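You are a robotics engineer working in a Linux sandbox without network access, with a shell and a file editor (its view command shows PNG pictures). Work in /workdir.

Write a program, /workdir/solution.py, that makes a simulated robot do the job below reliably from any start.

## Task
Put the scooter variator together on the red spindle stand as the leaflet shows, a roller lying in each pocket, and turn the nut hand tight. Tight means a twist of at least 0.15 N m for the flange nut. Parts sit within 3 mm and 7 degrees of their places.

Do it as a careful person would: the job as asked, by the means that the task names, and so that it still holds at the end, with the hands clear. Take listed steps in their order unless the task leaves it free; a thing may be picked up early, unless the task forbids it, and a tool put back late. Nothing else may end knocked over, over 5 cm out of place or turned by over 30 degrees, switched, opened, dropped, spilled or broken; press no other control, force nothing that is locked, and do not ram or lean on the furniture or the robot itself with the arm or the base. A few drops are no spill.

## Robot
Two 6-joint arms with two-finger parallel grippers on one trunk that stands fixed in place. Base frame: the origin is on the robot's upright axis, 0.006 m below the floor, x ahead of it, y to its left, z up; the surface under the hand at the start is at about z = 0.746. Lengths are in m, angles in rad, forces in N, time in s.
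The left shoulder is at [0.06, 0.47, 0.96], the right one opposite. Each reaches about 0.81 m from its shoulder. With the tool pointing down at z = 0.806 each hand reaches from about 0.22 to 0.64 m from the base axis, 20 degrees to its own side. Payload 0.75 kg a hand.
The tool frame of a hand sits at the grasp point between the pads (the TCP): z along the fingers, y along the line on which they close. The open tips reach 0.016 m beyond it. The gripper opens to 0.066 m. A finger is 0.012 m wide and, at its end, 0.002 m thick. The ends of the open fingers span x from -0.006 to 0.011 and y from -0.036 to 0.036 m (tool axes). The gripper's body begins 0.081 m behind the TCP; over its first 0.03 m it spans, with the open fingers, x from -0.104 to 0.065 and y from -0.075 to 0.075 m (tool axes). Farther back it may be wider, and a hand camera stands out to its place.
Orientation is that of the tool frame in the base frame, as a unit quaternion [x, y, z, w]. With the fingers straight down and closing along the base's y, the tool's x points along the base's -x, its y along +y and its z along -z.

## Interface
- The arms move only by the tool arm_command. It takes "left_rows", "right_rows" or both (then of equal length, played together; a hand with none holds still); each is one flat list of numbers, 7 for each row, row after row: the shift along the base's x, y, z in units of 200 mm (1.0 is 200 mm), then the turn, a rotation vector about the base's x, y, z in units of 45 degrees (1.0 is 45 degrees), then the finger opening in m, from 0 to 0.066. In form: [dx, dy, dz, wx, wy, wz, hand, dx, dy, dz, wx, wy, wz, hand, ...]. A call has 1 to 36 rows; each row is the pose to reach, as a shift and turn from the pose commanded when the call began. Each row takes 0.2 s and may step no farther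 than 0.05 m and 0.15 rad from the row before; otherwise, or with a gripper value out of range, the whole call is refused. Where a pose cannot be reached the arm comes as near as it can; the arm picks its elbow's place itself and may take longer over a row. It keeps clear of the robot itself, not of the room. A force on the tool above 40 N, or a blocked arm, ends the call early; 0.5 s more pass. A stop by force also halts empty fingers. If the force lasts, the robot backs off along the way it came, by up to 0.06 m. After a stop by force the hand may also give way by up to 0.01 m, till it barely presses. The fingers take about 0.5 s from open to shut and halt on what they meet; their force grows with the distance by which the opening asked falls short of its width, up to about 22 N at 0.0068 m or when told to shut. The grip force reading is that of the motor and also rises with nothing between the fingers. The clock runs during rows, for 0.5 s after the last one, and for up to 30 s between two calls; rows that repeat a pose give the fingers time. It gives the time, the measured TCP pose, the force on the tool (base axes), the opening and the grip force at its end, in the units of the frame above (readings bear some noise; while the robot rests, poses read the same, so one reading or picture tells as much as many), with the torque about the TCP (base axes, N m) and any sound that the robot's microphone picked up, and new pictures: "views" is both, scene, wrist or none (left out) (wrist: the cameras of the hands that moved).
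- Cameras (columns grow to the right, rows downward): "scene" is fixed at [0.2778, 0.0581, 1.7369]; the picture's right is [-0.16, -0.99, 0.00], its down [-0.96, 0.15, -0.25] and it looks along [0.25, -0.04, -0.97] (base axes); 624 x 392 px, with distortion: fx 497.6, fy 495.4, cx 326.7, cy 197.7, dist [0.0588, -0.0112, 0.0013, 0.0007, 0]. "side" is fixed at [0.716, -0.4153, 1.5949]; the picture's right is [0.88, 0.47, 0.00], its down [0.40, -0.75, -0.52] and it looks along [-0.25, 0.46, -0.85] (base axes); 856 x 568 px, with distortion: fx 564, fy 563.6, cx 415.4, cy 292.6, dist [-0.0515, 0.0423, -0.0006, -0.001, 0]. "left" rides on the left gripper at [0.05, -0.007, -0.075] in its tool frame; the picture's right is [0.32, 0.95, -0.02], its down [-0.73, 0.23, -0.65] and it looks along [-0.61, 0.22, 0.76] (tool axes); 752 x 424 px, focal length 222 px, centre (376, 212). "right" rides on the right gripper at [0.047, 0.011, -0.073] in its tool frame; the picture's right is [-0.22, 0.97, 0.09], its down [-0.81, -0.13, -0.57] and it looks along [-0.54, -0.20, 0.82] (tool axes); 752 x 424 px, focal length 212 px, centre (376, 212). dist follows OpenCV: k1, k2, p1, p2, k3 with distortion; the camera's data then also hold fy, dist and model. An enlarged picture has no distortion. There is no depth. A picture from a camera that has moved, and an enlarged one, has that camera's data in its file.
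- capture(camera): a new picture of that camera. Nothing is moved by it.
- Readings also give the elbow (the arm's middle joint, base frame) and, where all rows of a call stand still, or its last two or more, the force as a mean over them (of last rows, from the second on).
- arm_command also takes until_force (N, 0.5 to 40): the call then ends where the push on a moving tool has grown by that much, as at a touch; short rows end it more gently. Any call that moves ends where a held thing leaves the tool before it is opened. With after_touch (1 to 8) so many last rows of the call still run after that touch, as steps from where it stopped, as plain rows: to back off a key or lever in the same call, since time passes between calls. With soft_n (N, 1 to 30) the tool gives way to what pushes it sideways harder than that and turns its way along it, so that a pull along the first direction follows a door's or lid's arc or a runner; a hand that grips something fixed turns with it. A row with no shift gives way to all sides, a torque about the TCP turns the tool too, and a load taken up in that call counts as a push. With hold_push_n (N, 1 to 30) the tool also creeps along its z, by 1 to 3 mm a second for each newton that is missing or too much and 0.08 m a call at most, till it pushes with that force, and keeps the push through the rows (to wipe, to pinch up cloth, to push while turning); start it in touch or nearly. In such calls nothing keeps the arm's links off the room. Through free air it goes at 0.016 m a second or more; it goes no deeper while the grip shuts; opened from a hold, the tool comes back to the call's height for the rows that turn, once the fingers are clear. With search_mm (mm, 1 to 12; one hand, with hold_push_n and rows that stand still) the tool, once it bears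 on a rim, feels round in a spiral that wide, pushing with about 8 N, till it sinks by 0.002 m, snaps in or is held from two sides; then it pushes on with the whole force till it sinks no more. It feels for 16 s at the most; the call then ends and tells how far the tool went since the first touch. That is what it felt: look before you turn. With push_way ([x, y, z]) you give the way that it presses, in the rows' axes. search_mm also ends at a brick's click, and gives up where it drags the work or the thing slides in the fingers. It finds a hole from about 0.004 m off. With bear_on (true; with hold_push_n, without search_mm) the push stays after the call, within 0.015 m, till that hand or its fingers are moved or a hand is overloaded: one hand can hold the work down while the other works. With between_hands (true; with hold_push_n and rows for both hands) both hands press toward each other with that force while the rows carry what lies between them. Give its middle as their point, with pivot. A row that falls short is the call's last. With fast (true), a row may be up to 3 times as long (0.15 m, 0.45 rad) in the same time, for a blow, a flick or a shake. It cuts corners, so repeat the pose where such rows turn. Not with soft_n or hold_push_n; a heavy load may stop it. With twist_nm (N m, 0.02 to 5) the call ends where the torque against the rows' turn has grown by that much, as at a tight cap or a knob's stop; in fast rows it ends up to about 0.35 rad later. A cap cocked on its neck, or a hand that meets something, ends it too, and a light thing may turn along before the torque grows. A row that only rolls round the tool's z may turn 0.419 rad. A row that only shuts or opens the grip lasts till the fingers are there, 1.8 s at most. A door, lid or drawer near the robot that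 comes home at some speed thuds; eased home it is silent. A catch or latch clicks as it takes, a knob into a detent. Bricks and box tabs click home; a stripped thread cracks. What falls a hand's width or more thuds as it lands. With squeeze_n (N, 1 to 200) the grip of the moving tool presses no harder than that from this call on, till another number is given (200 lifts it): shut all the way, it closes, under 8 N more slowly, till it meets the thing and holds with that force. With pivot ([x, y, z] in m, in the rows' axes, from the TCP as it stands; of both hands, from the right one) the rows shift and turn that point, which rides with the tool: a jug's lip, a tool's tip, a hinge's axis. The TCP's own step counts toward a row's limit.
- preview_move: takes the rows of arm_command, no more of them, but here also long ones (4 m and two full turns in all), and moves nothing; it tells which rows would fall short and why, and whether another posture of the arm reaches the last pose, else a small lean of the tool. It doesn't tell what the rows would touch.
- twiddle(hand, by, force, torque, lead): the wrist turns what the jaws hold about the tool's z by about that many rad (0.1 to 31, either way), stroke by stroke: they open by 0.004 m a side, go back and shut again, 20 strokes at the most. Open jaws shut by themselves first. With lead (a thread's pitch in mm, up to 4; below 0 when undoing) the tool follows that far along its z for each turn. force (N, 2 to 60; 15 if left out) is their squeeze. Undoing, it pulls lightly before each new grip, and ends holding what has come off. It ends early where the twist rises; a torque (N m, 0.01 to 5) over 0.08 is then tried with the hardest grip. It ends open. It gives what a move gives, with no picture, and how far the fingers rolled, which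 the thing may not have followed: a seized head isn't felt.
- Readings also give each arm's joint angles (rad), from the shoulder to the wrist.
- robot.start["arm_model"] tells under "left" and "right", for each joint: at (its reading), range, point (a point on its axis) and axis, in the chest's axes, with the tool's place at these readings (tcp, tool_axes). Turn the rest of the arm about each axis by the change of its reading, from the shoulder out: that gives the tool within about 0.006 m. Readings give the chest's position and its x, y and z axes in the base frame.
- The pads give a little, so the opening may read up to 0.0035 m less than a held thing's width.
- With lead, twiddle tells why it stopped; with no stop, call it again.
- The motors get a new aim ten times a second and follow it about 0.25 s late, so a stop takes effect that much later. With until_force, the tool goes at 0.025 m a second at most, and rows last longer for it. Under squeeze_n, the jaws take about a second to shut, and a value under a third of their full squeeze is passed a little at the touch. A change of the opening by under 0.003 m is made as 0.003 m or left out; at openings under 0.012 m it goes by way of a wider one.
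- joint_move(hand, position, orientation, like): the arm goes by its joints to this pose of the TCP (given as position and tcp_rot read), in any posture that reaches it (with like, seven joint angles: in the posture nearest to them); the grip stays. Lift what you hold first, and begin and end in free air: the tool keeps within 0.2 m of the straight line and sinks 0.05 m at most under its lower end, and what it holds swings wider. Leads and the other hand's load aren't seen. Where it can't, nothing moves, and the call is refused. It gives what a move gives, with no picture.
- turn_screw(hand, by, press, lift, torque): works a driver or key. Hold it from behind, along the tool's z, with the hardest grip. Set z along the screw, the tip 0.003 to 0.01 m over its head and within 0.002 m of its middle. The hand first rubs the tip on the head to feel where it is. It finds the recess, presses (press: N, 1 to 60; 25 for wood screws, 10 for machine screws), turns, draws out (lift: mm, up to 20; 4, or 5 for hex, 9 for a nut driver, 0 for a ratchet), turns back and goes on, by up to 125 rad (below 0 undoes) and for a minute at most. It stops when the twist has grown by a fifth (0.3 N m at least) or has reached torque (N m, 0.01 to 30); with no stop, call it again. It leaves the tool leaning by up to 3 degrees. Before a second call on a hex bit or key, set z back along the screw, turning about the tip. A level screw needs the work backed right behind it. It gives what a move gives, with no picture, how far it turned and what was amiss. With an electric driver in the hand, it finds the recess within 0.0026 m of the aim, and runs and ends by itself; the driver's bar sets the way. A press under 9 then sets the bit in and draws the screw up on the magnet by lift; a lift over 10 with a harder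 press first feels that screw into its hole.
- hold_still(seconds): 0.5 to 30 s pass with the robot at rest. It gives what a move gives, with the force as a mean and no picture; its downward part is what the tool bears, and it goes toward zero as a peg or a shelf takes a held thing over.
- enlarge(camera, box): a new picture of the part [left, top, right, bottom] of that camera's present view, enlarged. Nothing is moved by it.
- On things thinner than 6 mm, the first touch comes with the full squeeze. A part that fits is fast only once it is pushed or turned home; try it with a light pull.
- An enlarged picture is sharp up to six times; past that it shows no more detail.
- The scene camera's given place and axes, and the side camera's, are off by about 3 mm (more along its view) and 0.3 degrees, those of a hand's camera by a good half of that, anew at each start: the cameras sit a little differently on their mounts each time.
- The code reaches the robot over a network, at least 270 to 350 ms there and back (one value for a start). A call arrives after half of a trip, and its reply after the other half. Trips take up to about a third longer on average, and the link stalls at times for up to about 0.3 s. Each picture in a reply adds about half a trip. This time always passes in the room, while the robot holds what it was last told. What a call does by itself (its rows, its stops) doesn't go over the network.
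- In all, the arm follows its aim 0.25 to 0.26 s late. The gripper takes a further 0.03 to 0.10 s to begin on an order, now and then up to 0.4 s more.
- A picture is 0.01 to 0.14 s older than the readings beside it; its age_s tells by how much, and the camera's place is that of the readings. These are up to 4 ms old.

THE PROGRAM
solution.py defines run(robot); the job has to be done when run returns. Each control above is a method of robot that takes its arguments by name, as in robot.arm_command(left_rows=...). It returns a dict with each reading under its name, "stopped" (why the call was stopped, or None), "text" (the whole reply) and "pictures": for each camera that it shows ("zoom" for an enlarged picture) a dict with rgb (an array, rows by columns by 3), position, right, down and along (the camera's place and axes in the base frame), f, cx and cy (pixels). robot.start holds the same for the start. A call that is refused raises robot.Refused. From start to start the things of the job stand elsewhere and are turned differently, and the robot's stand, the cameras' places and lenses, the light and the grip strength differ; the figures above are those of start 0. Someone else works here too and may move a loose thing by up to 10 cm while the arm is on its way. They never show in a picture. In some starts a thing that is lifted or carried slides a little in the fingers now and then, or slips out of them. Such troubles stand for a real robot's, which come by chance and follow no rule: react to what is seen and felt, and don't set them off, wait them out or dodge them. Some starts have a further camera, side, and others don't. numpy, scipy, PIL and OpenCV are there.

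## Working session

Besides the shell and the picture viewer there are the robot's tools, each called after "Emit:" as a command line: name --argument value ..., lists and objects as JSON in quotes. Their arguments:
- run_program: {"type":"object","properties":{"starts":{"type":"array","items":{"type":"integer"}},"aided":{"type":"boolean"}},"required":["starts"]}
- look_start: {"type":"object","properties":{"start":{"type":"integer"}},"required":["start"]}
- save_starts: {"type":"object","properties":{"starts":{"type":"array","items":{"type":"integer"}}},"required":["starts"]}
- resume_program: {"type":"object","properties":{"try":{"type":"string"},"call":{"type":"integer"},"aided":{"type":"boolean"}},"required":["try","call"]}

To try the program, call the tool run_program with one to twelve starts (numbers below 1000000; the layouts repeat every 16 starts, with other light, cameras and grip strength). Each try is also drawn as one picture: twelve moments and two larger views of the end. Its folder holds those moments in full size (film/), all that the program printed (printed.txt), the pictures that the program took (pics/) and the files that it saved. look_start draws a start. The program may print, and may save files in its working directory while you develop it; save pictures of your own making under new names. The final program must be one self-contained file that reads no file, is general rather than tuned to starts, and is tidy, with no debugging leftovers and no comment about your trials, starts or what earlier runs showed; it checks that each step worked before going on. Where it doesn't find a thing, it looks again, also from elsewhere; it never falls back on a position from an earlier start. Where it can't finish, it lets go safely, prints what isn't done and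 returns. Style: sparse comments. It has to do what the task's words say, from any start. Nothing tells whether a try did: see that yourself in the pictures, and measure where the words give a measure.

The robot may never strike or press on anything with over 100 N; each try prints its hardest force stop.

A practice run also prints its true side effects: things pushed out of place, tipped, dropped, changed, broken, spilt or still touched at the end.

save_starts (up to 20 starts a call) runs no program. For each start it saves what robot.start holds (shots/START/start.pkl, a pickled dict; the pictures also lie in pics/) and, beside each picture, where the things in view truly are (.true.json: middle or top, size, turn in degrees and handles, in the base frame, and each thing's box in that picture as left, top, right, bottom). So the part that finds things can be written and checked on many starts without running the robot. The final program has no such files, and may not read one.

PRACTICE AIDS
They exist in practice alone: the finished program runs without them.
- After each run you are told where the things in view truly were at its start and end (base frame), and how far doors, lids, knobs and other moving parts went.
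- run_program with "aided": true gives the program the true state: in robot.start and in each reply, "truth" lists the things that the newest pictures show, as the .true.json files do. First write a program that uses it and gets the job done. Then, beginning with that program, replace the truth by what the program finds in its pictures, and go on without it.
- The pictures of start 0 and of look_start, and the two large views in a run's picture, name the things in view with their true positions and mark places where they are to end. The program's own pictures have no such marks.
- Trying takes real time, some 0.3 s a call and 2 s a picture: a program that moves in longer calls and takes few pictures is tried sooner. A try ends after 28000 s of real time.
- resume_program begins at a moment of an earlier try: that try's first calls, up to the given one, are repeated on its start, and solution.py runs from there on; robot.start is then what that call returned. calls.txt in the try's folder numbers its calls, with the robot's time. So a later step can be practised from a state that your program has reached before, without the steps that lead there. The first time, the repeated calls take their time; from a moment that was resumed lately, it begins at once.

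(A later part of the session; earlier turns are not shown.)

```bash
cd /workdir && cat src/e_arm.py
```

```text
# ---------------------------------------------------------------- the arms

JOINTS = [0, 1, 3, 4, 5, 6]
DOWN = np.diag([-1.0, 1, -1])
TIP = np.array([3.3, 0, 16.3]) * MM
WIDE = 0.066


class Trouble(Exception):
    """A step did not work out."""


def attitude(yaw, tilt=0.0):
    """Fingers down and leaning toward yaw by tilt; the camera sits on the side opposite to yaw."""
    return rot(EZ * yaw) @ rot(-EY * tilt) @ DOWN


def finger_shape(opening, grow=-0.1):
    s = Shape(1, 2)
    for half in (np.eye(3), MIRROR):
        out = np.array([0, opening / 2 / MM, 0])
        tip = np.array([(8.24, 0, 16.44), (-1.6, -0.1, 16.22), (8.22, 1.79, 16.44), (-1.6, 1.79, 16.22)]) + out
        root = np.array([(23.86, 8.74, -65), (-30.63, 8.07, -65), (24.63, 37.74, -65), (-30.63, 37.74, -65)]) + out
        s.line([tip[0], tip[1], (tip[1] + root[1]) / 2], half)
        s.line([tip[2], 0.6 * tip[2] + 0.4 * root[2]], half)
        s.solid(np.vstack([tip, root]), half, grow)
        s.box((10, 27.5), out[1] + np.array([6.5, 38]), (-64, -46), half, grow)
    return s


def hand_shape(opening):
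    s = finger_shape(opening)
    s.box((-104, 70), (-75, 75), (-170, -81))
    return s


def reading_pose(reply, side):
    return pose(Rotation.from_quat(reply[side + '_tcp_rot']).as_matrix(), reply[side + '_position'])


class Chain:
    def __init__(self, start, side):
        model = start['arm_model'][side]
        chest = pose(Rotation.from_matrix(np.array(start['chest axes']).T).as_matrix(), start['chest position'])
        self.at, self.limits = np.array(model['at'])[JOINTS], np.array(model['range'])[JOINTS]
        self.points = apply(chest, np.array(model['point'])[JOINTS])
        self.axes = unit(np.array(model['axis'])[JOINTS] @ chest[:3, :3].T)
        self.home = chest @ pose(Rotation.from_matrix(np.array(model['tool_axes']).T).as_matrix(), model['tcp'])
        self.shoulder, self.wrist = self.points[1], apply(inv(self.home), self.points[4])
        self.reach = norm(self.points[2] - self.points[1]) + norm(self.points[4] - self.points[2])

    def frames(self, q):
        R, p, axes, points = np.eye(3), np.zeros(3), [], []
        for axis, point, angle in zip(self.axes, self.points, q - self.at):
            axes.append(R @ axis)
            points.append(R @ point + p)
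            R = R @ rot(axis * angle)
            p = points[-1] - R @ point
        return pose(R, p) @ self.home, np.array(axes), np.array(points)

    def fk(self, q):
        return self.frames(q)[0]

    def jacobian(self, q):
        T, axes, points = self.frames(q)
        return np.vstack([np.cross(axes, T[:3, 3] - points).T, axes.T])

    def ik(self, T, q):
        for _ in range(30):
            miss = gap(self.fk(q), T)
            if np.abs(miss).max() < 1e-5:
                break
            J = self.jacobian(q)
            step = np.linalg.solve(J.T @ J + 1e-5 * np.eye(6), J.T @ miss)
            q = q + step / max(1, np.abs(step).max() / 0.4)
        return q

    def solve(self, T):
        """The elbow-up posture for a pose."""
        before, after = (heading(apply(A, self.wrist) - self.shoulder) for A in (self.home, T))
        q = np.array([self.at[0] + self.axes[0, 2] * wrap(after - before), 0.6, 1.2, 0, 1.2, 0])
        A, axes, _ = self.frames(q)
        across = A[:3, :3].T @ turn_onto(T[:3, 2], A[:3, 2]) @ T[:3, 0]
        q[5] = heading(across) * (axes[5] @ A[:3, 2])
        return wrap(self.ik(T, q))


class Arm:
    """One arm. Poses are where the tool truly is, as far as the calibration knows; q are joint readings."""

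    FRICTION = np.array([2.4, 14.5, 5.5, 1.7, 2.5, 1.8]) * 1e-3
    SAG = np.array([0, 39, 24, 0, 45, 0]) * 1e-3
    SCATTER = np.array([0.5, 1.5, 2.5, 1.2, 2.0, 2.0]) * 1e-3
    BREAKAWAY = np.array([0.5, 0.5, 3, 3, 8, 6]) * 1e-3
    SUBSETS = np.array([[bool(k >> j & 1) for j in range(6)] for k in range(1, 64)])

    def __init__(self, robot, side):
        self.robot, self.side, self.sign = robot, side, 1 if side == 'left' else -1
        self.chain = Chain(robot.start, side)
        self.offsets, self.shift, self.bend = np.zeros(6), np.zeros(3), np.eye(4)
        self.trim, self.friction = np.zeros(6), self.FRICTION.copy()
        self.order, self.aim = WIDE, None
        self.note(robot.start)
        self.given_mount = inv(reading_pose(robot.start, side)) @ camera_pose(robot.start['pictures'][side])
        self.mount, self.pictures = self.given_mount, 1

    def note(self, reply):
        self.reply, self.opening = reply, reply[self.side + '_opening']
        self.q = self.chain.ik(reading_pose(reply, self.side), np.array(reply[self.side + '_joint angles'])[JOINTS])

    def pose_at(self, q):
        return shifted(self.chain.fk(q + self.offsets) @ self.bend, self.shift)

    @property
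    def T(self):
        return self.pose_at(self.q)

    def joints_for(self, T, near=None):
        T = shifted(T, -self.shift) @ inv(self.bend)
        return (self.chain.solve(T) if near is None else self.chain.ik(T, near + self.offsets)) - self.offsets

    def slack(self, T):
        """How much farther the wrist could reach."""
        return self.chain.reach - norm(apply(T, self.chain.wrist) - self.shift - self.chain.shoulder)

    def bearing(self, point):
        return heading(point - self.chain.shoulder)

    def reaches(self, T):
        if self.slack(T) < 0.012:
            return False
        q = self.joints_for(T)
        low, high = self.chain.limits.T
        spare = np.array([0.1, 0.02, 0.1, 0.1, 0.1, 0.15])
        return bool(norm(gap(self.pose_at(q), T)) < 1e-3 and q[4] > 0.2 and np.all((q > low + spare) & (q < high - spare)))

    def lead(self, q, way):
        """The aim that brings the joints to q against gravity and friction when they come the given way."""
        return q + self.SAG * self.chain.jacobian(q)[2] + self.trim + way * self.friction

    def sync(self):
        """Gives the robot a known aim, from which the following rows count."""
        self.aim = self.chain.fk(self.lead(self.q, 0))
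        self.note(self.robot.joint_move(hand=self.side, position=self.aim[:3, 3].tolist(),
                                        orientation=Rotation.from_matrix(self.aim[:3, :3]).as_quat().tolist(),
                                        like=np.insert(self.q, 2, 0).tolist()))

    def command(self, aims, **options):
        """Plays the aims as rows. Returns why the robot stopped, if it did."""
        rows, last = [], self.aim
        for aim in aims:
            step = gap(last, aim)
            n = int(max(norm(step[:3]) / 0.048, norm(step[3:]) / 0.145)) + 1
            rows += [moved(last, step * k / n) for k in range(1, n)] + [aim]
            last = aim
        for i in range(0, len(rows), 36):
            batch = rows[i:i + 36]
            flat = [np.r_[gap(self.aim, aim) / np.repeat([0.2, 45 * DEG], 3), self.order] for aim in batch]
            self.note(self.robot.arm_command(**{self.side + '_rows': np.ravel(flat).round(9).tolist()}, **options))
            self.aim = batch[-1]
            if self.reply['stopped']:
                self.aim = reading_pose(self.reply, self.side)
                return self.reply['stopped']

    def follow(self, path, learn=True, way=None, **options):
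        ways = np.clip(np.diff([self.q] + path, axis=0) * len(path) / 0.004, -1, 1) if way is None else [way]
        stopped = self.command([self.chain.fk(self.lead(q, w)) for q, w in zip(path, ways)], **options)
        if learn and not stopped:
            miss = np.clip(path[-1] - self.q, -0.012, 0.012)
            self.trim = np.clip(self.trim + 0.25 * miss, -0.03, 0.03)
            self.friction = np.clip(self.friction + 0.12 * miss * ways[-1], 0.4 * self.FRICTION, 1.4 * self.FRICTION)
        return stopped

    def line(self, T, step=0.012, **options):
        A, path = self.T, [self.q]
        way = gap(A, T)
        n = int(max(norm(way[:3]) / step, norm(way[3:]) / 0.1)) + 1
        for k in range(1, n + 1):
            path.append(self.joints_for(moved(A, way * k / n), path[-1]))
        return self.follow(path[1:], **options)

    def swing(self, T):
        """Goes through free air, by the joints."""
        way = self.joints_for(T) - self.q
        n = int(max(norm(gap(self.T, T)[:3]) / 0.028, np.abs(way).max() / 0.1)) + 2
        return self.follow([self.q + way * np.sin(np.pi / 2 * k / n) ** 2 for k in range(1, n + 1)])

    def nudge(self, miss, tolerance):
        """Corrects a small miss with those joints that do it with the least scatter."""
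        J, miss = self.chain.jacobian(self.q + self.offsets) / tolerance[:, None], miss / tolerance
        scatter = (J ** 2).sum(0) * self.SCATTER ** 2
        steps = np.zeros(self.SUBSETS.shape)
        for step, used in zip(steps, self.SUBSETS):
            A = J[:, used]
            step[used] = np.linalg.solve(A.T @ A + 0.002 * np.diag((A ** 2).sum(0)), A.T @ miss)
        step = steps[np.argmin(((steps @ J.T - miss) ** 2).sum(1) + self.SUBSETS @ scatter)]
        return self.follow([self.q + step], way=np.clip(step / self.BREAKAWAY, -1, 1))

    def settle(self, T, across=0.6 * MM, height=1.2 * MM, turn=1.0 * DEG, tries=12):
        tolerance = np.array([across, across, height, turn, turn, turn])
        for _ in range(tries):
            miss = gap(self.T, T)
            if np.all(np.abs(miss) < tolerance):
                return True
            if self.line(T, 0.004) if norm(miss[:3]) > 0.004 else self.nudge(miss, tolerance):
                break
        return False

    def jaws(self, opening, **options):
        self.order = float(np.clip(opening, 0, WIDE))
        return self.command([self.aim] * 2, **options)

    def look(self, centre, radius):
        """An enlarged picture of a ball in the room from the hand's camera."""
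        whole = View(self.robot.start['pictures'][self.side], self.T @ self.mount)
        picture = enlarge(self.robot, self.side, whole, centre, radius)
        camera = camera_pose(picture)
        drift = gap(self.given_mount, inv(reading_pose(self.reply, self.side)) @ camera)
        if norm(drift[:3]) < MM:
            self.pictures += 1
            self.given_mount = moved(self.given_mount, drift / self.pictures)
        self.q = self.chain.ik(camera @ inv(self.given_mount), self.q)
        view = View(picture, self.T @ self.mount)
        view.blockers = [(finger_shape(self.opening, 0.7), self.T)]
        return view

    def find_mount(self):
        """Corrects the camera's place on the hand by the edges of the fingers."""
        view = self.look(apply(self.T, (0, 0, -0.005)), 0.028)
        view.T, view.blockers = self.given_mount, []
        fingers = finger_shape(self.opening, -0.4)
        fingers.points = fingers.points - view.eye
        fingers.hulls = []
        given = pose(None, view.eye)
        prior = stiffness(1.5 * MM, 0.15 * DEG)
        starts = [shifted(given, view.T[:3, :3] @ (x, y, 0) * MM) for x in (-2.5, 0, 2.5) for y in (-2.5, 0, 2.5)]
        fit = max((refine([view], fingers, T, prior, given, ROUGH + FINE) for T in starts), key=lambda f: f.score)
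        if fit.score > 0.6:
            self.mount = given @ inv(fit.T) @ view.T
        return fit.score > 0.6
```

```bash
cd /workdir && cat src/h_job.py
```

```text
# ---------------------------------------------------------------- the job

LEVEL = {'boss': 25, 'sheave': 25, 'plate': 60, 'spacer': 76, 'nut': 85}
WIDTH = {'boss': 24, 'sheave': 32.4, 'roller': 14, 'plate': 26, 'piece': 19, 'spacer': 26, 'nut': 19}
PINCH = {'boss': (0, 0, 27), 'sheave': (0, 0, 25.5), 'plate': (0, 0, 10), 'piece': (-0.5, 0, 11.5),
         'spacer': (0, 0, 5), 'nut': (0, 0, 6.5)}


class Part:
    def __init__(self, kind, T):
        self.kind, self.T, self.seat = kind, T, None


class Job:
    def __init__(self, robot):
        self.robot = robot
        self.arms = [Arm(robot, 'left'), Arm(robot, 'right')]
        self.rescale(NOMINAL_SCALE)
        self.parts, self.stand, self.table = [], None, None
        self.sightings, self.stand_places = [], []

    def rescale(self, scale):
        self.scale, self.k, self.shapes = scale, scale * MM, part_shapes(scale)

    def park(self, arm):
        self.travel(arm, pose(attitude(-arm.sign * 45 * DEG), [0.22, arm.sign * 0.30, 1.0]))

    def raised(self, arm, T):
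        T = shifted(T, EZ * max(0, self.table + 0.17 - T[2, 3]))
        while arm.slack(T) < 0.02:
            T = shifted(T, -0.003 * toward(arm.bearing(T[:3, 3])))
        return T

    def travel(self, arm, T):
        if arm.T[2, 3] < self.table + 0.16:
            arm.line(self.raised(arm, arm.T), 0.02)
        arm.swing(self.raised(arm, T))
        if norm(gap(arm.T, T)[:3]) > 0.01:
            arm.line(T, 0.016)

    def facing(self, arm, point, distance, turn=0.0, tilt=0.0):
        while True:
            R = attitude(arm.bearing(point), tilt) @ rot(EZ * turn)
            T = pose(R, point - R @ (TIP + EZ * distance))
            if arm.slack(T) > 0.025:
                return T
            tilt += 3 * DEG
            if tilt > 65 * DEG:
                raise Trouble('a place to look at is out of reach')

    def sight_stand(self, arm, distance, turn=0.0, tilt=0.0):
        shape = self.shapes['stand']
        centre = apply(self.stand, (0, 0, 0.03))
        self.travel(arm, self.facing(arm, centre, distance, turn, tilt))
        first = not any(seen[0] is arm for seen in self.sightings)
        view = arm.look(centre, 0.1 if first else 0.085)
        guesses = [self.stand @ spun(a * DEG, z) for a in (-8, -4, 0, 4, 8) for z in (-0.01, 0, 0.01)]
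        fit = locate(view, shape, guesses, 0.1 if first else 0.03, stiffness(0.03, 5 * DEG))
        if fit.score < 0.55:
            raise Trouble('the stand is not where it was')
        seen = inv(view.T) @ fit.T
        seen[:3, 3] /= self.scale
        self.sightings.append((arm, arm.q, seen, len(self.stand_places) - 1))
        self.calibrate()

    def calibrate(self):
        """Fits the joints' offsets, the parts' scale and the stand's places to all sightings of the stand."""
        def take(x):
            for arm, own in zip(self.arms, x[1:29].reshape(2, 14)):
                arm.offsets, arm.shift = own[:6] * [0.7, 0.7, 0.7, 2.5, 2.5, 4] * DEG, own[6:9] * 5 * MM
                arm.bend = moved(np.eye(4), np.r_[own[9:12] * 1.2 * MM, own[12:] * 0.4 * DEG, 0])
            places = [moved(T, np.r_[own[:2] * spread, own[2] * MM, 0, 0, own[3] * spread / 0.2])
                      for (T, spread), own in zip(self.stand_places, x[29:].reshape(-1, 4))]
            return NOMINAL_SCALE + 0.025 * x[0], places

        def misses(x):
            scale, places = take(x)
            gaps = [gap(places[i], arm.pose_at(q) @ arm.mount @ pose(seen[:3, :3], seen[:3, 3] * scale))
                    for arm, q, seen, i in self.sightings]
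            return np.r_[np.ravel(gaps / np.repeat([0.5 * MM, 0.2 * DEG], 3)), x]

        result = least_squares(misses, np.zeros(29 + 4 * len(self.stand_places)), method='lm', xtol=1e-3, ftol=1e-3)
        scale, places = take(result.x)
        self.rescale(scale)
        self.stand = places[-1]
        return result

    def drag(self, arm, goal):
        point = apply(self.stand, (0, 0, 38 * self.k))
        way = np.r_[goal[:2] - point[:2], 0]
        options = []
        for turn in np.arange(-90, 91, 5) * DEG:
            for tilt in np.arange(0, 43, 3) * DEG:
                R = attitude(arm.bearing(point) + turn, tilt)
                skew = toward(arm.bearing(point) + turn) @ unit(way)
                past = toward(arm.bearing(point) + turn) * 0.014 * np.sin(tilt)
                options.append((abs(skew) + 0.5 * tilt + 3 * max(0, tilt - 33 * DEG), skew, pose(R, point + past - R @ TIP)))
        _, skew, T = next(o for o in sorted(options, key=lambda o: o[0]) if arm.reaches(o[2]))
        trace('drag', skew, angle_between(T[:3, 2], -EZ) / DEG)
        arm.order = 0.04
        self.travel(arm, shifted(T, -T[:3, 2] * 0.09))
        arm.line(shifted(T, -T[:3, 2] * 0.02))
        arm.line(T, 0.005)
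        arm.settle(T, 1.5 * MM, 2 * MM, 2 * DEG)
        arm.jaws(0)
        start = arm.T
        self.haul(arm, way * min(1, 0.02 / max(abs(skew), 0.01) / norm(way)))
        self.stand = shifted(self.stand, np.r_[gap(start, arm.T)[:2], 0])
        self.stand_places.append((self.stand, 0.1))
        arm.jaws(WIDE)
        arm.line(shifted(arm.T, -arm.T[:3, 2] * 0.09))

    def haul(self, arm, way):
        start, along, pull = arm.T, unit(way), unit(way) * 5
        for _ in range(30):
            done = gap(start, arm.T)[:3] @ along
            if done > norm(way) - 0.004:
                break
            goal = shifted(start, along * min(done + 0.025, norm(way)))
            q = arm.joints_for(goal, arm.q)
            give = arm.chain.jacobian(q)[:3].T @ pull / [43, 265, 227, 78, 37, 10.4]
            aim = arm.chain.fk(arm.lead(q, np.clip((q - arm.q) / 0.004, -1, 1)) + give)
            stopped = arm.command([moved(arm.aim, gap(arm.aim, aim) * j / 4) for j in range(1, 5)])
            miss = gap(arm.T, goal)
            trace('haul', done * 1e3, pull, miss * 1e3, arm.reply[arm.side + '_force'], arm.opening, arm.reply[arm.side + '_grip_force'])
            if stopped:
                break
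            pull = pull + miss[:3] * [80, 80, 0]
        arm.follow([arm.q], False)

    # ------------------------------------------------------------ grips

    def grips(self, part):
        """Ways to pinch the part: point and closing axis, in the base frame."""
        R = part.T[:3, :3]
        if part.kind == 'roller':
            return [(part.T[:3, 3] + 1.5 * MM * EZ, sign * R[:, 2]) for sign in (1, -1)]
        angles = {'nut': range(0, 360, 60), 'sheave': range(30, 360, 60), 'piece': (90, 270)}.get(part.kind, range(0, 360, 15))
        return [(apply(part.T, np.array(PINCH[part.kind]) * self.k), R @ toward(a * DEG)) for a in angles]

    def seats(self, part):
        """Poses on the stand that the part may take."""
        k, kind = self.k, part.kind
        sheave = next(p for p in self.parts if p.kind == 'sheave').seat
        if kind == 'plate':
            return [sheave @ spun(a * DEG, 35 * k) for a in (0, 120, 240)]
        if kind == 'roller':
            seats = [sheave @ spun(a * DEG) @ pose(rot(EX * sign * 90 * DEG), (28 * k, 0, 22 * k))
                     for a in range(30, 360, 60) for sign in (1, -1)]
        elif kind == 'piece':
            seats = [sheave @ spun(a * DEG) @ pose(None, (40.4 * k, 0, 29.5 * k)) for a in (0, 120, 240)]
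        else:
            return [spun(a * DEG, LEVEL[kind] * k) for a in range(0, 360, 30)]
        taken = [p.seat for p in self.parts if p.kind == kind and p.seat is not None]
        return [seat for seat in seats if all(norm(gap(seat, other)[:3]) > 0.012 for other in taken)]

    def strain(self, arm, T):
        """How awkward a tool pose is for the arm."""
        roll = abs(wrap(heading(-T[:3, 0]) - arm.bearing(T[:3, 3])))
        return 0.05 * roll + 10 * (roll > 2.85) + 10 * max(0, 0.022 - arm.slack(T)) + 10 * (arm.slack(T) < 0.012)

    def best_seat(self, arm, part, hold):
        rise = EZ * (96 - LEVEL[part.kind] if part.kind in LEVEL else 25) * self.k
        return min(((self.strain(arm, shifted(self.stand @ seat @ inv(hold), rise)), seat) for seat in self.seats(part)),
                   key=lambda option: option[0])

    def plan_grasp(self, arm, part):
        hand = hand_shape(WIDTH[part.kind] * self.k + 0.011)
        others = np.vstack([apply(T, self.shapes[kind].points[::3])
                            for kind, T in [('stand', self.stand)] + [(p.kind, p.T) for p in self.parts if p is not part]])
        options = []
        for point, y in self.grips(part):
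            down = unit(y * y[2] - EZ)
            for tilt in np.arange(-45, 46, 3) * DEG:
                z = rot(y * tilt) @ down
                R = np.c_[np.cross(y, z), y, z]
                T = pose(R, point - R @ (TIP * [0, 1, 1] if part.kind == 'nut' else TIP))
                lean = abs(tilt) if part.kind == 'roller' else angle_between(z, -part.T[:3, 2])
                options.append((lean + self.strain(arm, T), T))
        best, least = None, 10
        for cost, T in sorted(options, key=lambda option: option[0]):
            if cost > least:
                break
            cost += 150 * max(0, 0.004 - hand.distance(apply(inv(T), others)))
            if cost < least:
                cost += min(self.best_seat(arm, part, inv(T) @ part.T)[0], 0.8)
            if cost < least and arm.reaches(T):
                best, least = T, cost
        if best is None:
            raise Trouble(f'the {part.kind} is out of reach')
        trace('grasp', part.kind, least, angle_between(best[:3, 2], -EZ) / DEG, arm.joints_for(best), hand.distance(apply(inv(best), others)))
        return best

    def spot(self, arm, part, reach):
        shape = self.shapes[part.kind]
        view = arm.look(apply(part.T, shape.centre), shape.radius * 0.85 + reach)
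        guesses = [shifted(part.T, EZ * z) for z in (-0.005, 0, 0.005)]
        if part.kind in ('sheave', 'plate', 'spacer') and reach > 0.01:
            guesses = [part.T @ pose(None, shape.centre) @ pose(rot(toward(a * DEG) * t * DEG)) @ pose(None, -shape.centre)
                       for t in (8, 17, 32) for a in range(0, 360, 30)] + guesses
        fit = locate(view, shape, guesses, reach, stiffness(0.006, 10 * DEG))
        if fit.score < 0.4:
            raise Trouble(f'the {part.kind} is not where it was')
        part.T = fit.T

    def pick(self, arm, part):
        width = WIDTH[part.kind] * self.k
        T = self.plan_grasp(arm, part)
        arm.order = WIDE
        self.travel(arm, shifted(T, -T[:3, 2] * 0.075))
        self.spot(arm, part, 0.015)
        T = self.plan_grasp(arm, part)
        if norm(gap(arm.T, T)[3:]) > 0.5:
            arm.swing(shifted(T, -T[:3, 2] * 0.075))
        arm.line(shifted(T, -T[:3, 2] * 0.035))
        before = part.T
        self.spot(arm, part, 0.006)
        T = shifted(T, gap(before, part.T)[:3])
        arm.order = width + 0.011
        arm.line(shifted(T, -T[:3, 2] * 0.016), 0.006)
        arm.settle(shifted(T, -T[:3, 2] * 0.016), 2 * MM, 4 * MM, 2 * DEG)
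        arm.line(shifted(T, -T[:3, 2] * 0.001), 0.004)
        arm.settle(T, 1.2 * MM, 1.2 * MM, 1.2 * DEG)
        hold = inv(arm.T) @ part.T
        arm.jaws(0)
        trace('shut', arm.opening * 1e3, width * 1e3, arm.reply[arm.side + '_grip_force'])
        if abs(arm.opening - width) > 0.003:
            raise Trouble(f'the grip missed the {part.kind}')
        arm.line(shifted(arm.T, (EZ - arm.T[:3, 2]) * 0.02), 0.006)
        return self.check_hold(arm, part, hold)

    def check_hold(self, arm, part, hold, view=None):
        shape, T = self.shapes[part.kind], arm.T @ hold
        view = view or arm.look(apply(T, shape.centre), shape.radius * 0.85 + 0.008)
        guesses = [arm.T @ pose(None, TIP) @ pose(rot(EY * a * DEG)) @ pose(None, -TIP) @ hold for a in (-12, -6, 0, 6, 12)]
        fit = locate(view, shape, guesses, 0.006, stiffness(0.003, [3 * DEG, 10 * DEG, 5 * DEG], arm.T[:3, :3]))
        if fit.score < 0.35:
            raise Trouble(f'the {part.kind} does not show in the hand')
        g = gap(hold, inv(arm.T) @ fit.T)
        trace('hold change', g[:3] * 1e3, g[3:] / DEG)
        return inv(arm.T) @ fit.T

    def assembly(self):
        return Group([(self.shapes['stand'], np.eye(4))]
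                     + [(self.shapes[p.kind], p.seat) for p in self.parts if p.seat is not None])

    def check_stand(self, arm, blockers=()):
        view = arm.look(apply(self.stand, (0, 0, 0.055)), 0.07)
        view.blockers += blockers
        fit = locate(view, self.assembly(), [self.stand], 0.02, stiffness(0.004, [0.4 * DEG, 0.4 * DEG, 5 * DEG]), 1)
        if fit.score < 0.45:
            raise Trouble('the stand is not where it was')
        self.stand = fit.T
        for p in self.parts:
            if p.seat is not None:
                p.T = self.stand @ p.seat
        return view

    def check_part(self, arm, part, seat, rises=(0,)):
        shape, T = self.shapes[part.kind], self.stand @ seat
        view = arm.look(apply(T, shape.centre), shape.radius * 0.85 + 0.008)
        view.blockers.append((self.assembly(), self.stand))
        fit = locate(view, shape, [shifted(T, EZ * z * self.k) for z in rises], 0.006, stiffness(0.003, 5 * DEG))
        g = gap(T, fit.T)
        trace('RESULT', part.kind, fit.score, g[:3] * 1e3, g[3:] / DEG)
        return inv(self.stand) @ fit.T

    def place(self, arm, part, hold):
        k, kind, shape = self.k, part.kind, self.shapes[part.kind]
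        seat = self.best_seat(arm, part, hold)[1]

        def at(rise):
            return self.stand @ shifted(seat, EZ * rise * k) @ inv(hold)

        top = 96 - seat[2, 3] / k
        entries = {'boss': [top, 55], 'sheave': [top, 35], 'plate': [top, 20], 'spacer': [top, 4], 'nut': [top],
                   'roller': [12], 'piece': [17.5, 8]}[kind]
        self.travel(arm, at(entries[0] + 18))
        if kind not in ('sheave', 'plate'):
            self.check_stand(arm, [(shape, arm.T @ hold)])
        hold = self.check_hold(arm, part, hold)
        for rise in entries:
            arm.line(at(rise + 4), 0.005)
            arm.settle(at(rise + 3), 0.5 * MM, 1.5 * MM)
            trace('entry', gap(at(rise + 3), arm.T) * 1e3, arm.reply[arm.side + '_force'])
        end = {'roller': 5, 'nut': 7}.get(kind, 1)
        for rise in np.linspace(entries[-1] - 3, end, int((entries[-1] - end) / 8) + 1)[::-1][::-1] if entries[-1] - end > 8 else [end]:
            arm.line(at(rise), 0.003, learn=False)
            trace('lower', rise, gap(at(rise), arm.T) * 1e3, arm.reply[arm.side + '_force'], arm.opening)
            if gap(at(rise), arm.T)[2] > 0.006:
                break
        hold = self.check_hold(arm, part, hold)
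        trace('before release', gap(self.stand @ seat, arm.T @ hold) * 1e3)
        arm.jaws(WIDTH[kind] * k + 0.007)
        arm.line(shifted(arm.T, EZ * 0.02), 0.005)
        self.travel(arm, self.facing(arm, apply(self.stand, (0, 0, 96 * k)), 0.045))
        arm.jaws(WIDE)
        self.check_stand(arm)
        part.seat = self.check_part(arm, part, seat, [0] + entries[1:] + ([5, 9] if kind == 'nut' else []))
        part.T = self.stand @ part.seat
```

```bash
cd /workdir && cat exp/dbg.py exp/main1.py
```

```text
# ---------------------------------------------------------------- development only
import pickle,time,traceback,os,resource
np.set_printoptions(precision=1,suppress=True,linewidth=200)
TR=open('trace.txt','w');NP=[0];NC=[0];CLOCK=[0]
def trace(*a):
    print('%d'%NC[0],*[('%.4g'%x if isinstance(x,float) else x) for x in a],file=TR,flush=True)
def overlay(view,items,text,crop=True):
    im=np.ascontiguousarray(view.rgb[...,::-1]);U=[]
    for S,T in items:
        X,D=view.shown(S,T)
        if not len(X):continue
        _,uv,n=view.outline(X,D,T);U.append(uv);off,cl=view.nearest_edges(uv,n,1.5)
        for u,o,c in zip(uv,off,cl):cv2.circle(im,tuple(np.rint(u*16).astype(int).tolist()),16,(0,255,0) if c>.3 and abs(o)<1.5 else (0,0,255),-1,cv2.LINE_AA,4)
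    NP[0]+=1;text='%d %s'%(NC[0],text)
    cv2.putText(im,text,(5,24),0,.8,(0,0,0),5);cv2.putText(im,text,(5,24),0,.8,(0,255,255),2)
    cv2.imwrite('o%04d_%03d.jpg'%(NC[0],NP[0]),im,[cv2.IMWRITE_JPEG_QUALITY,85])
JOB=[None]
def kind_of(S):return next((k for k,v in JOB[0].shapes.items() if v is S),'group')
_locate=locate
def locate(view,shape,guesses,*a,**k):
    t=time.process_time();f=_locate(view,shape,guesses,*a,**k)
    g=gap(guesses[len(guesses)//2],f.T)
    trace('  locate',kind_of(shape),'%.2f'%f.score,f.count,f.T[:3,3]*1e3,'d',g[:3]*1e3,g[3:]/DEG,'%.1fs'%(time.process_time()-t))
    overlay(view,[(shape,f.T)],'%s %.2f'%(kind_of(shape),f.score));return f
class Spy:
    def __init__(s,r):s.r=r;s.start=r.start;s.Refused=r.Refused;s.truth=r.start.get('truth')
    def __getattr__(s,n):
        def call(**k):
            try:r=getattr(s.r,n)(**k)
            except s.Refused as e:trace('REFUSED',n,e);raise
            NC[0]+=1
            if r.get('truth'):s.truth=r['truth']
            extra=[l for l in r['text'].split('\n') if not l.startswith(('time','left_','right_','chest','left joints','right joints','truth'))]
            if extra and n not in('enlarge','capture'):trace('   >',n,' | '.join(extra)[:400])
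            return r
        return call
def true_parts(job,truth):
    names={'spindle stand':'stand','drive boss':'boss','sliding sheave':'sheave','blue roller':'roller','ramp plate':'plate','slide piece':'piece','spacer':'spacer','flange nut':'nut'}
    out=[]
    for t in truth:
        k=names.get(t['name'])
        if not k:continue
        R=rot(EZ*(t['yaw']+(30 if k in('sheave','plate') else 0))*DEG)
        if t['tilt']>60:R=R@rot(EX*90*DEG)
        S=job.shapes[k];c=np.array(t['centre'])
        T=pose(R,c-R@S.centre)
        if k=='stand':T[2,3]=t['foot_top_z'][0]
        out.append(Part(k,T))
    return out
def run(robot):
    t0=time.time()
    try:
        JOB[0]=Job(Spy(robot));main(JOB[0])
    except Exception:
        trace(traceback.format_exc());print(traceback.format_exc()[-400:])
    print('real %.0f cpu %.0f mem %.0f'%(time.time()-t0,time.process_time(),resource.getrusage(0).ru_maxrss/1e3))
def main(job):
    P=true_parts(job,job.robot.truth)
    job.stand=P[0].T;job.table=job.stand[2,3];job.parts=P[1:];job.stand_places=[(job.stand,.004)]
    for a in job.arms:a.sync();job.park(a)
    a=min(job.arms,key=lambda a:norm(a.chain.shoulder-job.stand[:3,3]))
    def rep():
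        r=job.calibrate();trace('cal',job.scale,[(x.offsets/DEG,x.shift*1e3,gap(np.eye(4),x.bend)*1e3) for x in job.arms],job.stand[:3,3]*1e3,'\n',r.fun[:6*len(job.sightings)].reshape(-1,6).std(0))
    for x in job.arms:
        x.jaws(.035);trace(x.find_mount(),gap(x.given_mount,x.mount)*1e3);x.order=WIDE
    job.sight_stand(a,.17);job.sight_stand(a,.10)
    goal=np.array([.32,0])
    for i in range(6):
        if norm(job.stand[:2,3]-goal)<.015:break
        job.drag(a,goal);job.sight_stand(a,.11)
    for x in sorted(job.arms,key=lambda x:x is not a):
        for d,t,tl in((.16,0,0),(.10,-110,0),(.10,110,0),(.12,0,25),(.085,0,0)):job.sight_stand(x,d,t*DEG,tl*DEG)
        job.park(x)
    rep()
    last=None
    for kind in('boss','sheave','roller','plate','piece','spacer','nut'):
        a=job.arms[kind in('roller','piece')]
        if last and last is not a:job.park(last)
        if last is not a:job.travel(a,job.facing(a,apply(job.stand,(0,0,96*job.k)),.045));job.check_stand(a)
        last=a
        for p in job.parts:
            if p.kind==kind:
                trace('=====',kind);job.place(a,p,job.pick(a,p))
    job.park(a)
```

```bash
cd /workdir && tail -40 runs/013_start1/trace.txt | cut -c1-220; echo ------; tail -30 runs/013_start0/trace.txt | cut -c1-220; ls runs/013_start1 | tail -12; ls runs/013_start0 | tail -12
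```

```text
345   locate roller 0.72 98 [343.5  20.1 788. ] d [-0.1 -0.1  0.1] [-4.1  4.8 -0. ] 0.1s
345 hold change [ 0.1  0.  -0.1] [-0.   6.3  0.1]
345 before release [ -0.5  -0.5   5.9 -70.8  86.6   1.1]
352   locate group 0.63 1716 [324.5   2.2 734.9] d [ 0.6 -0.6 -0.2] [-0.1 -0.4 -2.3] 0.2s
353   locate roller 0.82 170 [341.4  16.1 785.8] d [-3.6 -3.2  3.7] [-0.2 -0.2  0. ] 0.1s
353 RESULT roller 0.8192 [-3.6 -3.2  3.7] [-0.2 -0.2  0. ]
358   locate group 0.58 2162 [324.4   2.3 734.9] d [-0.1  0.2  0. ] [ 0.3 -0.   0.2] 0.2s
358 ===== plate
358 grasp plate 0.01039 0 [ 0.3  0.9  1.1 -0.   1.1 -0. ] 0.06081
362   locate plate 0.82 419 [579.  304.1 744.3] d [ 2.6 -1.2 -0.4] [-16.6  -2.7   0.4] 0.1s
362 grasp plate 0.01237 0.1522 [ 0.3  0.9  1.1 -0.   1.1 -0. ] 0.06043
364   locate plate 0.81 368 [579.  304.5 744.4] d [0.  0.4 0.1] [-0.  0. -0.] 0.1s
367 shut 24 24.87 30.9
369   locate plate 0.76 281 [577.7 304.  780.8] d [ 0.1 -1.   0.4] [ 0.  -0.2  0.2] 0.1s
369 hold change [-0.4 -0.9 -0.4] [-0.1 -0.1 -0.2]
373   locate plate 0.78 279 [322.4   2.9 845. ] d [-0.   0.   0.1] [ 0.  -0.1 -0.1] 0.1s
373 hold change [ 0.  -0.  -0.1] [-0.1 -0.   0.1]
376 entry [ 0.4 -0.3  0.8 -1.3  0.6 -2.8] [-3.1, 6.4, -3.8]
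378 entry [-0.1 -0.1  0.3 -3.8 -0.6 -4.6] [-2.1, 1.9, 1.7]
379 lower 17 [-0.2 -0.3 -0.2 -2.9  1.1 -4.3] [-0.6, 1.2, 1.9] 0.0242
380 lower 9 [-0.1  0.1  0.9 -3.6 -0.7  6.8] [-2.6, 3.1, 2.4] 0.0242
381 lower 1 [-0.3 -0.4  1.1 -2.8  1.  -1. ] [0.1, -0.4, 2.8] 0.0242
382   locate plate 0.68 274 [323.6   1.9 796.8] d [ 0.3 -0.4  0. ] [-1.3 -0.9 -0.1] 0.1s
382 hold change [-0.4 -0.  -0. ] [ 0.1 -1.6  0.1]
382 before release [ -0.1  -0.8   2.4 -25.7 -15.4  -1.4]
389   locate group 0.25 2164 [324.6   2.1 734.7] d [ 0.2 -0.2 -0.2] [-0.   0.   0.2] 0.2s
389 Traceback (most recent call last):
  File "solution.py", line 1114, in run
    JOB[0]=Job(Spy(robot));main(JOB[0])
                           ~~~~^^^^^^^^
  File "solution.py", line 1144, in main
    trace('=====',kind);job.place(a,p,job.pick(a,p))
                        ~~~~~~~~~^^^^^^^^^^^^^^^^^^^
  File "solution.py", line 1057, in place
    self.check_stand(arm)
    ~~~~~~~~~~~~~~~~^^^^^
  File "solution.py", line 1011, in check_stand
    raise Trouble('the stand is not where it was')
<run_path>.Trouble: the stand is not where it was

------
312   locate group 0.75 1570 [305.2   3.8 746.8] d [0.2 0.3 0.2] [0.1 0.  0.2] 0.1s
313   locate roller 0.70 188 [330.7   9.9 796. ] d [-0.7 -0.8  2.7] [4.3 1.2 0.7] 0.1s
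313 RESULT roller 0.6979 [-0.7 -0.8  2.7] [4.3 1.2 0.7]
313 ===== roller
313 grasp roller 0.3806 12 [ 0.5  1.1  0.7  0.2  1.3 -1.2] 0.03541
317   locate roller 0.72 205 [ 582.9 -164.5  764.4] d [-2.1 -0.5  0.4] [-6.2 -0.5 -0.2] 0.1s
317 grasp roller 0.3431 9.009 [ 0.5  1.1  0.6  0.1  1.3 -1.2] 0.03606
319   locate roller 0.77 208 [ 582.8 -163.8  763.1] d [-0.1  0.7 -1.3] [-1.5  0.4  0.5] 0.1s
322 shut 12.8 13.39 22.1
324   locate roller 0.87 85 [ 582.4 -165.9  800.6] d [-1.3  0.1  0.3] [-0.4 -0.  -0.2] 0.0s
324 hold change [-0.2  1.3 -0.3] [0.  0.4 0.2]
328   locate group 0.48 1473 [305.    3.6 746.4] d [-0.2 -0.2 -0.4] [-0.  -0.   0.3] 0.1s
329   locate roller 0.73 84 [287.7  23.2 821.8] d [0.1 0.  0. ] [-5.3 -5.9 -0.4] 0.0s
329 hold change [ 0.  -0.1 -0. ] [0.5 7.9 0.3]
332 entry [-0.4  0.4  0.3 -6.6 -4.5 -0.2] [5.7, 7.2, -1.1]
333 lower 5 [-0.5 -0.3  1.7 -4.1 -3.2 -1.5] [1.5, 1.9, 3.2] 0.0128
334   locate roller 0.30 82 [285.4  21.7 799.4] d [-0.4  0.5 -0.4] [ 0.1 -0.1  0.1] 0.0s
334 Traceback (most recent call last):
  File "solution.py", line 1114, in run
    JOB[0]=Job(Spy(robot));main(JOB[0])
                           ~~~~^^^^^^^^
  File "solution.py", line 1144, in main
    trace('=====',kind);job.place(a,p,job.pick(a,p))
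                        ~~~~~~~~~^^^^^^^^^^^^^^^^^^^
  File "solution.py", line 1051, in place
    hold = self.check_hold(arm, part, hold)
  File "solution.py", line 997, in check_hold
    raise Trouble(f'the {part.kind} does not show in the hand')
<run_path>.Trouble: the roller does not show in the hand

o0353_079.jpg
o0358_080.jpg
o0362_081.jpg
o0364_082.jpg
o0369_083.jpg
o0373_084.jpg
o0382_085.jpg
o0389_086.jpg
pics
printed.txt
solution.py
trace.txt
o0312_062.jpg
o0313_063.jpg
o0317_064.jpg
o0319_065.jpg
o0324_066.jpg
o0328_067.jpg
o0329_068.jpg
o0334_069.jpg
pics
printed.txt
solution.py
trace.txt
```

```bash
cd /workdir && cat mont.py && python3 mont.py 2 900 runs/013_start1/o0389_086.jpg runs/013_start1/o0358_080.jpg runs/013_start0/o0334_069.jpg runs/013_start0/o0328_067.jpg runs/013_start1/o0382_085.jpg runs/013_start1/o0353_079.jpg
```

```text
import cv2,numpy as np,sys
def mont(ims,cols,w,out='pics/a.png',h=None):
    h=h or int(w*424/752);o=[]
    for im in ims:
        if isinstance(im,str):im=cv2.imread(im)
        k=min(w/im.shape[1],h/im.shape[0]);im=cv2.resize(im,None,fx=k,fy=k,interpolation=cv2.INTER_AREA if k<1 else cv2.INTER_CUBIC)
        c=np.zeros((h,w,3),np.uint8);c[:im.shape[0],:im.shape[1]]=im[:h,:w];o.append(c)
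    while len(o)%cols:o.append(np.zeros_like(o[0]))
    cv2.imwrite(out,np.vstack([np.hstack(o[i:i+cols]) for i in range(0,len(o),cols)]))
if __name__=='__main__':mont(sys.argv[3:],int(sys.argv[1]),int(sys.argv[2]))
```

View /workdir/pics/a.png

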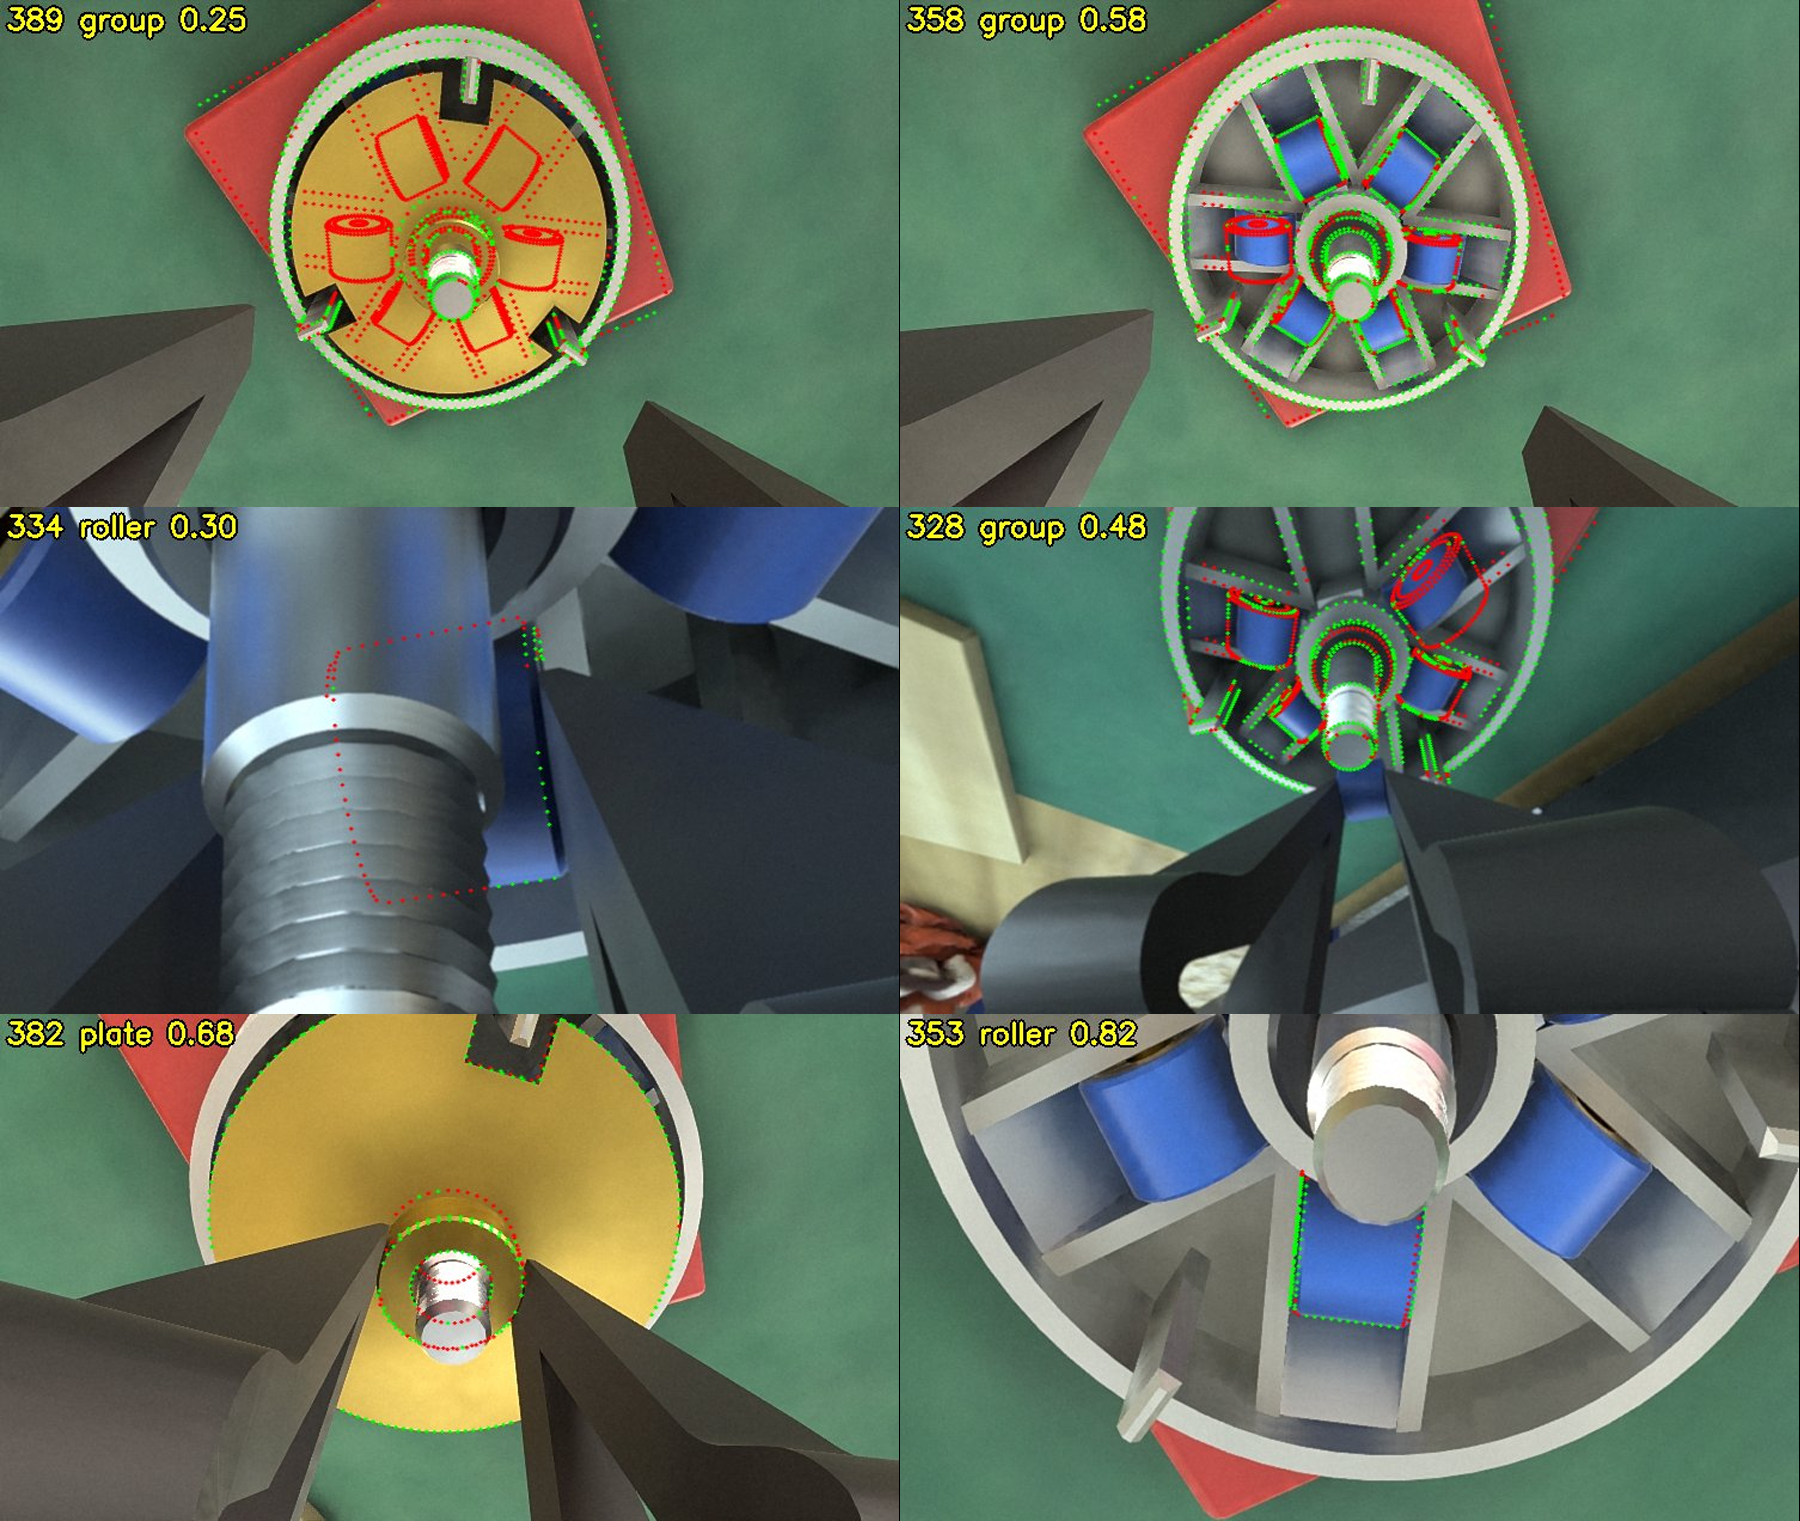

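```bash
cd /workdir && grep -h -E "RESULT|before release" runs/013_start1/trace.txt runs/013_start0/trace.txt | cut -c1-120; ls runs/013_start1/o*.jpg | tr '\n' ' ' | sed 's/runs\/013_start1\///g' | cut -c1-900
```

```text
130 before release [-0.2 -0.1  3.1  0.5  1.1 42.5]
138 RESULT boss 0.7913 [0.1 0.1 0.5] [ 0.  -0.2  0. ]
166 before release [-0.2 -0.   1.8 -1.8 -5.7 -2.1]
174 RESULT sheave 0.8413 [-0.2  0.4  2.1] [-0.  -0.1 -0.1]
199 before release [  0.2  -0.9   3.5  37.6 -45.4  -3.4]
207 RESULT roller 0.8318 [ 2.5 -0.4  6.2] [1.4 1.3 4.5]
229 before release [   0.8    0.8    8.8 -149.3  -30.1   -3.9]
237 RESULT roller 0.5655 [-0.3  2.4 -1.2] [-0.2  1.2  0.6]
259 before release [ -0.6  -0.1   4.2  84.2 193.4  -2.1]
267 RESULT roller 0.7084 [ 2.  -1.5 -1.9] [ 0.8 -0.3  0.4]
287 before release [-0.6  0.   4.7  1.9 19.2  4.1]
295 RESULT roller 0.6015 [-2.8  0.5 -0.2] [-1.1  0.5  0.3]
317 before release [ -0.1  -0.6   2.7 139.9  17.1   2.6]
325 RESULT roller 0.6803 [-0.1 -2.8 -1.1] [-0.   0.   0.2]
345 before release [ -0.5  -0.5   5.9 -70.8  86.6   1.1]
353 RESULT roller 0.8192 [-3.6 -3.2  3.7] [-0.2 -0.2  0. ]
382 before release [ -0.1  -0.8   2.4 -25.7 -15.4  -1.4]
126 before release [  0.7  -0.1   1.2   0.7   3.7 -41.3]
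134 RESULT boss 0.8628 [ 0.  -0.4 -0.2] [0.2 0.  3.7]
174 before release [ 0.2 -0.2  1.7  2.7  1.   6.3]
182 RESULT sheave 0.8099 [ 0.  -0.3  1.8] [0.1 0.  0.3]
206 before release [ -0.8  -0.9   8.7 171.2 -54.2  -3.8]
214 RESULT roller 0.688 [-1.3 -2.8 -0. ] [ 0.5  2.1 -0.5]
243 before release [  -1.1   -0.4    4.2 -127.7   71.7   18.7]
251 RESULT roller 0.7306 [-0.9  0.9  9.3] [-1.2 -4.6  0.6]
274 before release [ -1.1  -0.1   5.6  41.1 -11.3   8. ]
282 RESULT roller 0.7721 [ 2.2 -0.1  3.6] [ 4.9  1.4 -1.2]
305 before release [  0.5   0.5   6.7 -18.2  42.5   1. ]
313 RESULT roller 0.6979 [-0.7 -0.8  2.7] [4.3 1.2 0.7]
o0010_001.jpg o0013_002.jpg o0034_003.jpg o0049_004.jpg o0052_005.jpg o0055_006.jpg o0060_007.jpg o0064_008.jpg o0068_009.jpg o0072_010.jpg o0075_011.jpg o0080_012.jpg o0084_013.jpg o0088_014.jpg o0093_015.jpg o0097_016.jpg o0099_017.jpg o0108_018.jpg o0112_019.jpg o0113_020.jpg o0130_021.jpg o0137_022.jpg o0138_023.jpg o0142_024.jpg o0144_025.jpg o0149_026.jpg o0153_027.jpg o0166_028.jpg o0173_029.jpg o0174_030.jpg o0179_031.jpg o0183_032.jpg o0185_033.jpg o0190_034.jpg o0194_035.jpg o0195_036.jpg o0199_037.jpg o0206_038.jpg o0207_039.jpg o0211_040.jpg o0213_041.jpg o0219_042.jpg o0223_043.jpg o0224_044.jpg o0229_045.jpg o0236_046.jpg o0237_047.jpg o0241_048.jpg o0243_049.jpg o0250_050.jpg o0254_051.jpg o0255_052.jpg o0259_053.jpg o0266_054.jpg o0267_055.jpg o0271_056.jpg o0273_057.jpg o0279_058.jpg o0283_059.jpg o0284_060.jpg o0287_061.jpg o0294_062.jpg o0295_063.jpg o0299_064.jpg o030
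```

```bash
cd /workdir && python3 mont.py 2 800 runs/013_start1/o0199_*.jpg runs/013_start1/o0207_*.jpg runs/013_start0/o0251_*.jpg runs/013_start1/o0174_*.jpg
```

```text
(no output)
```

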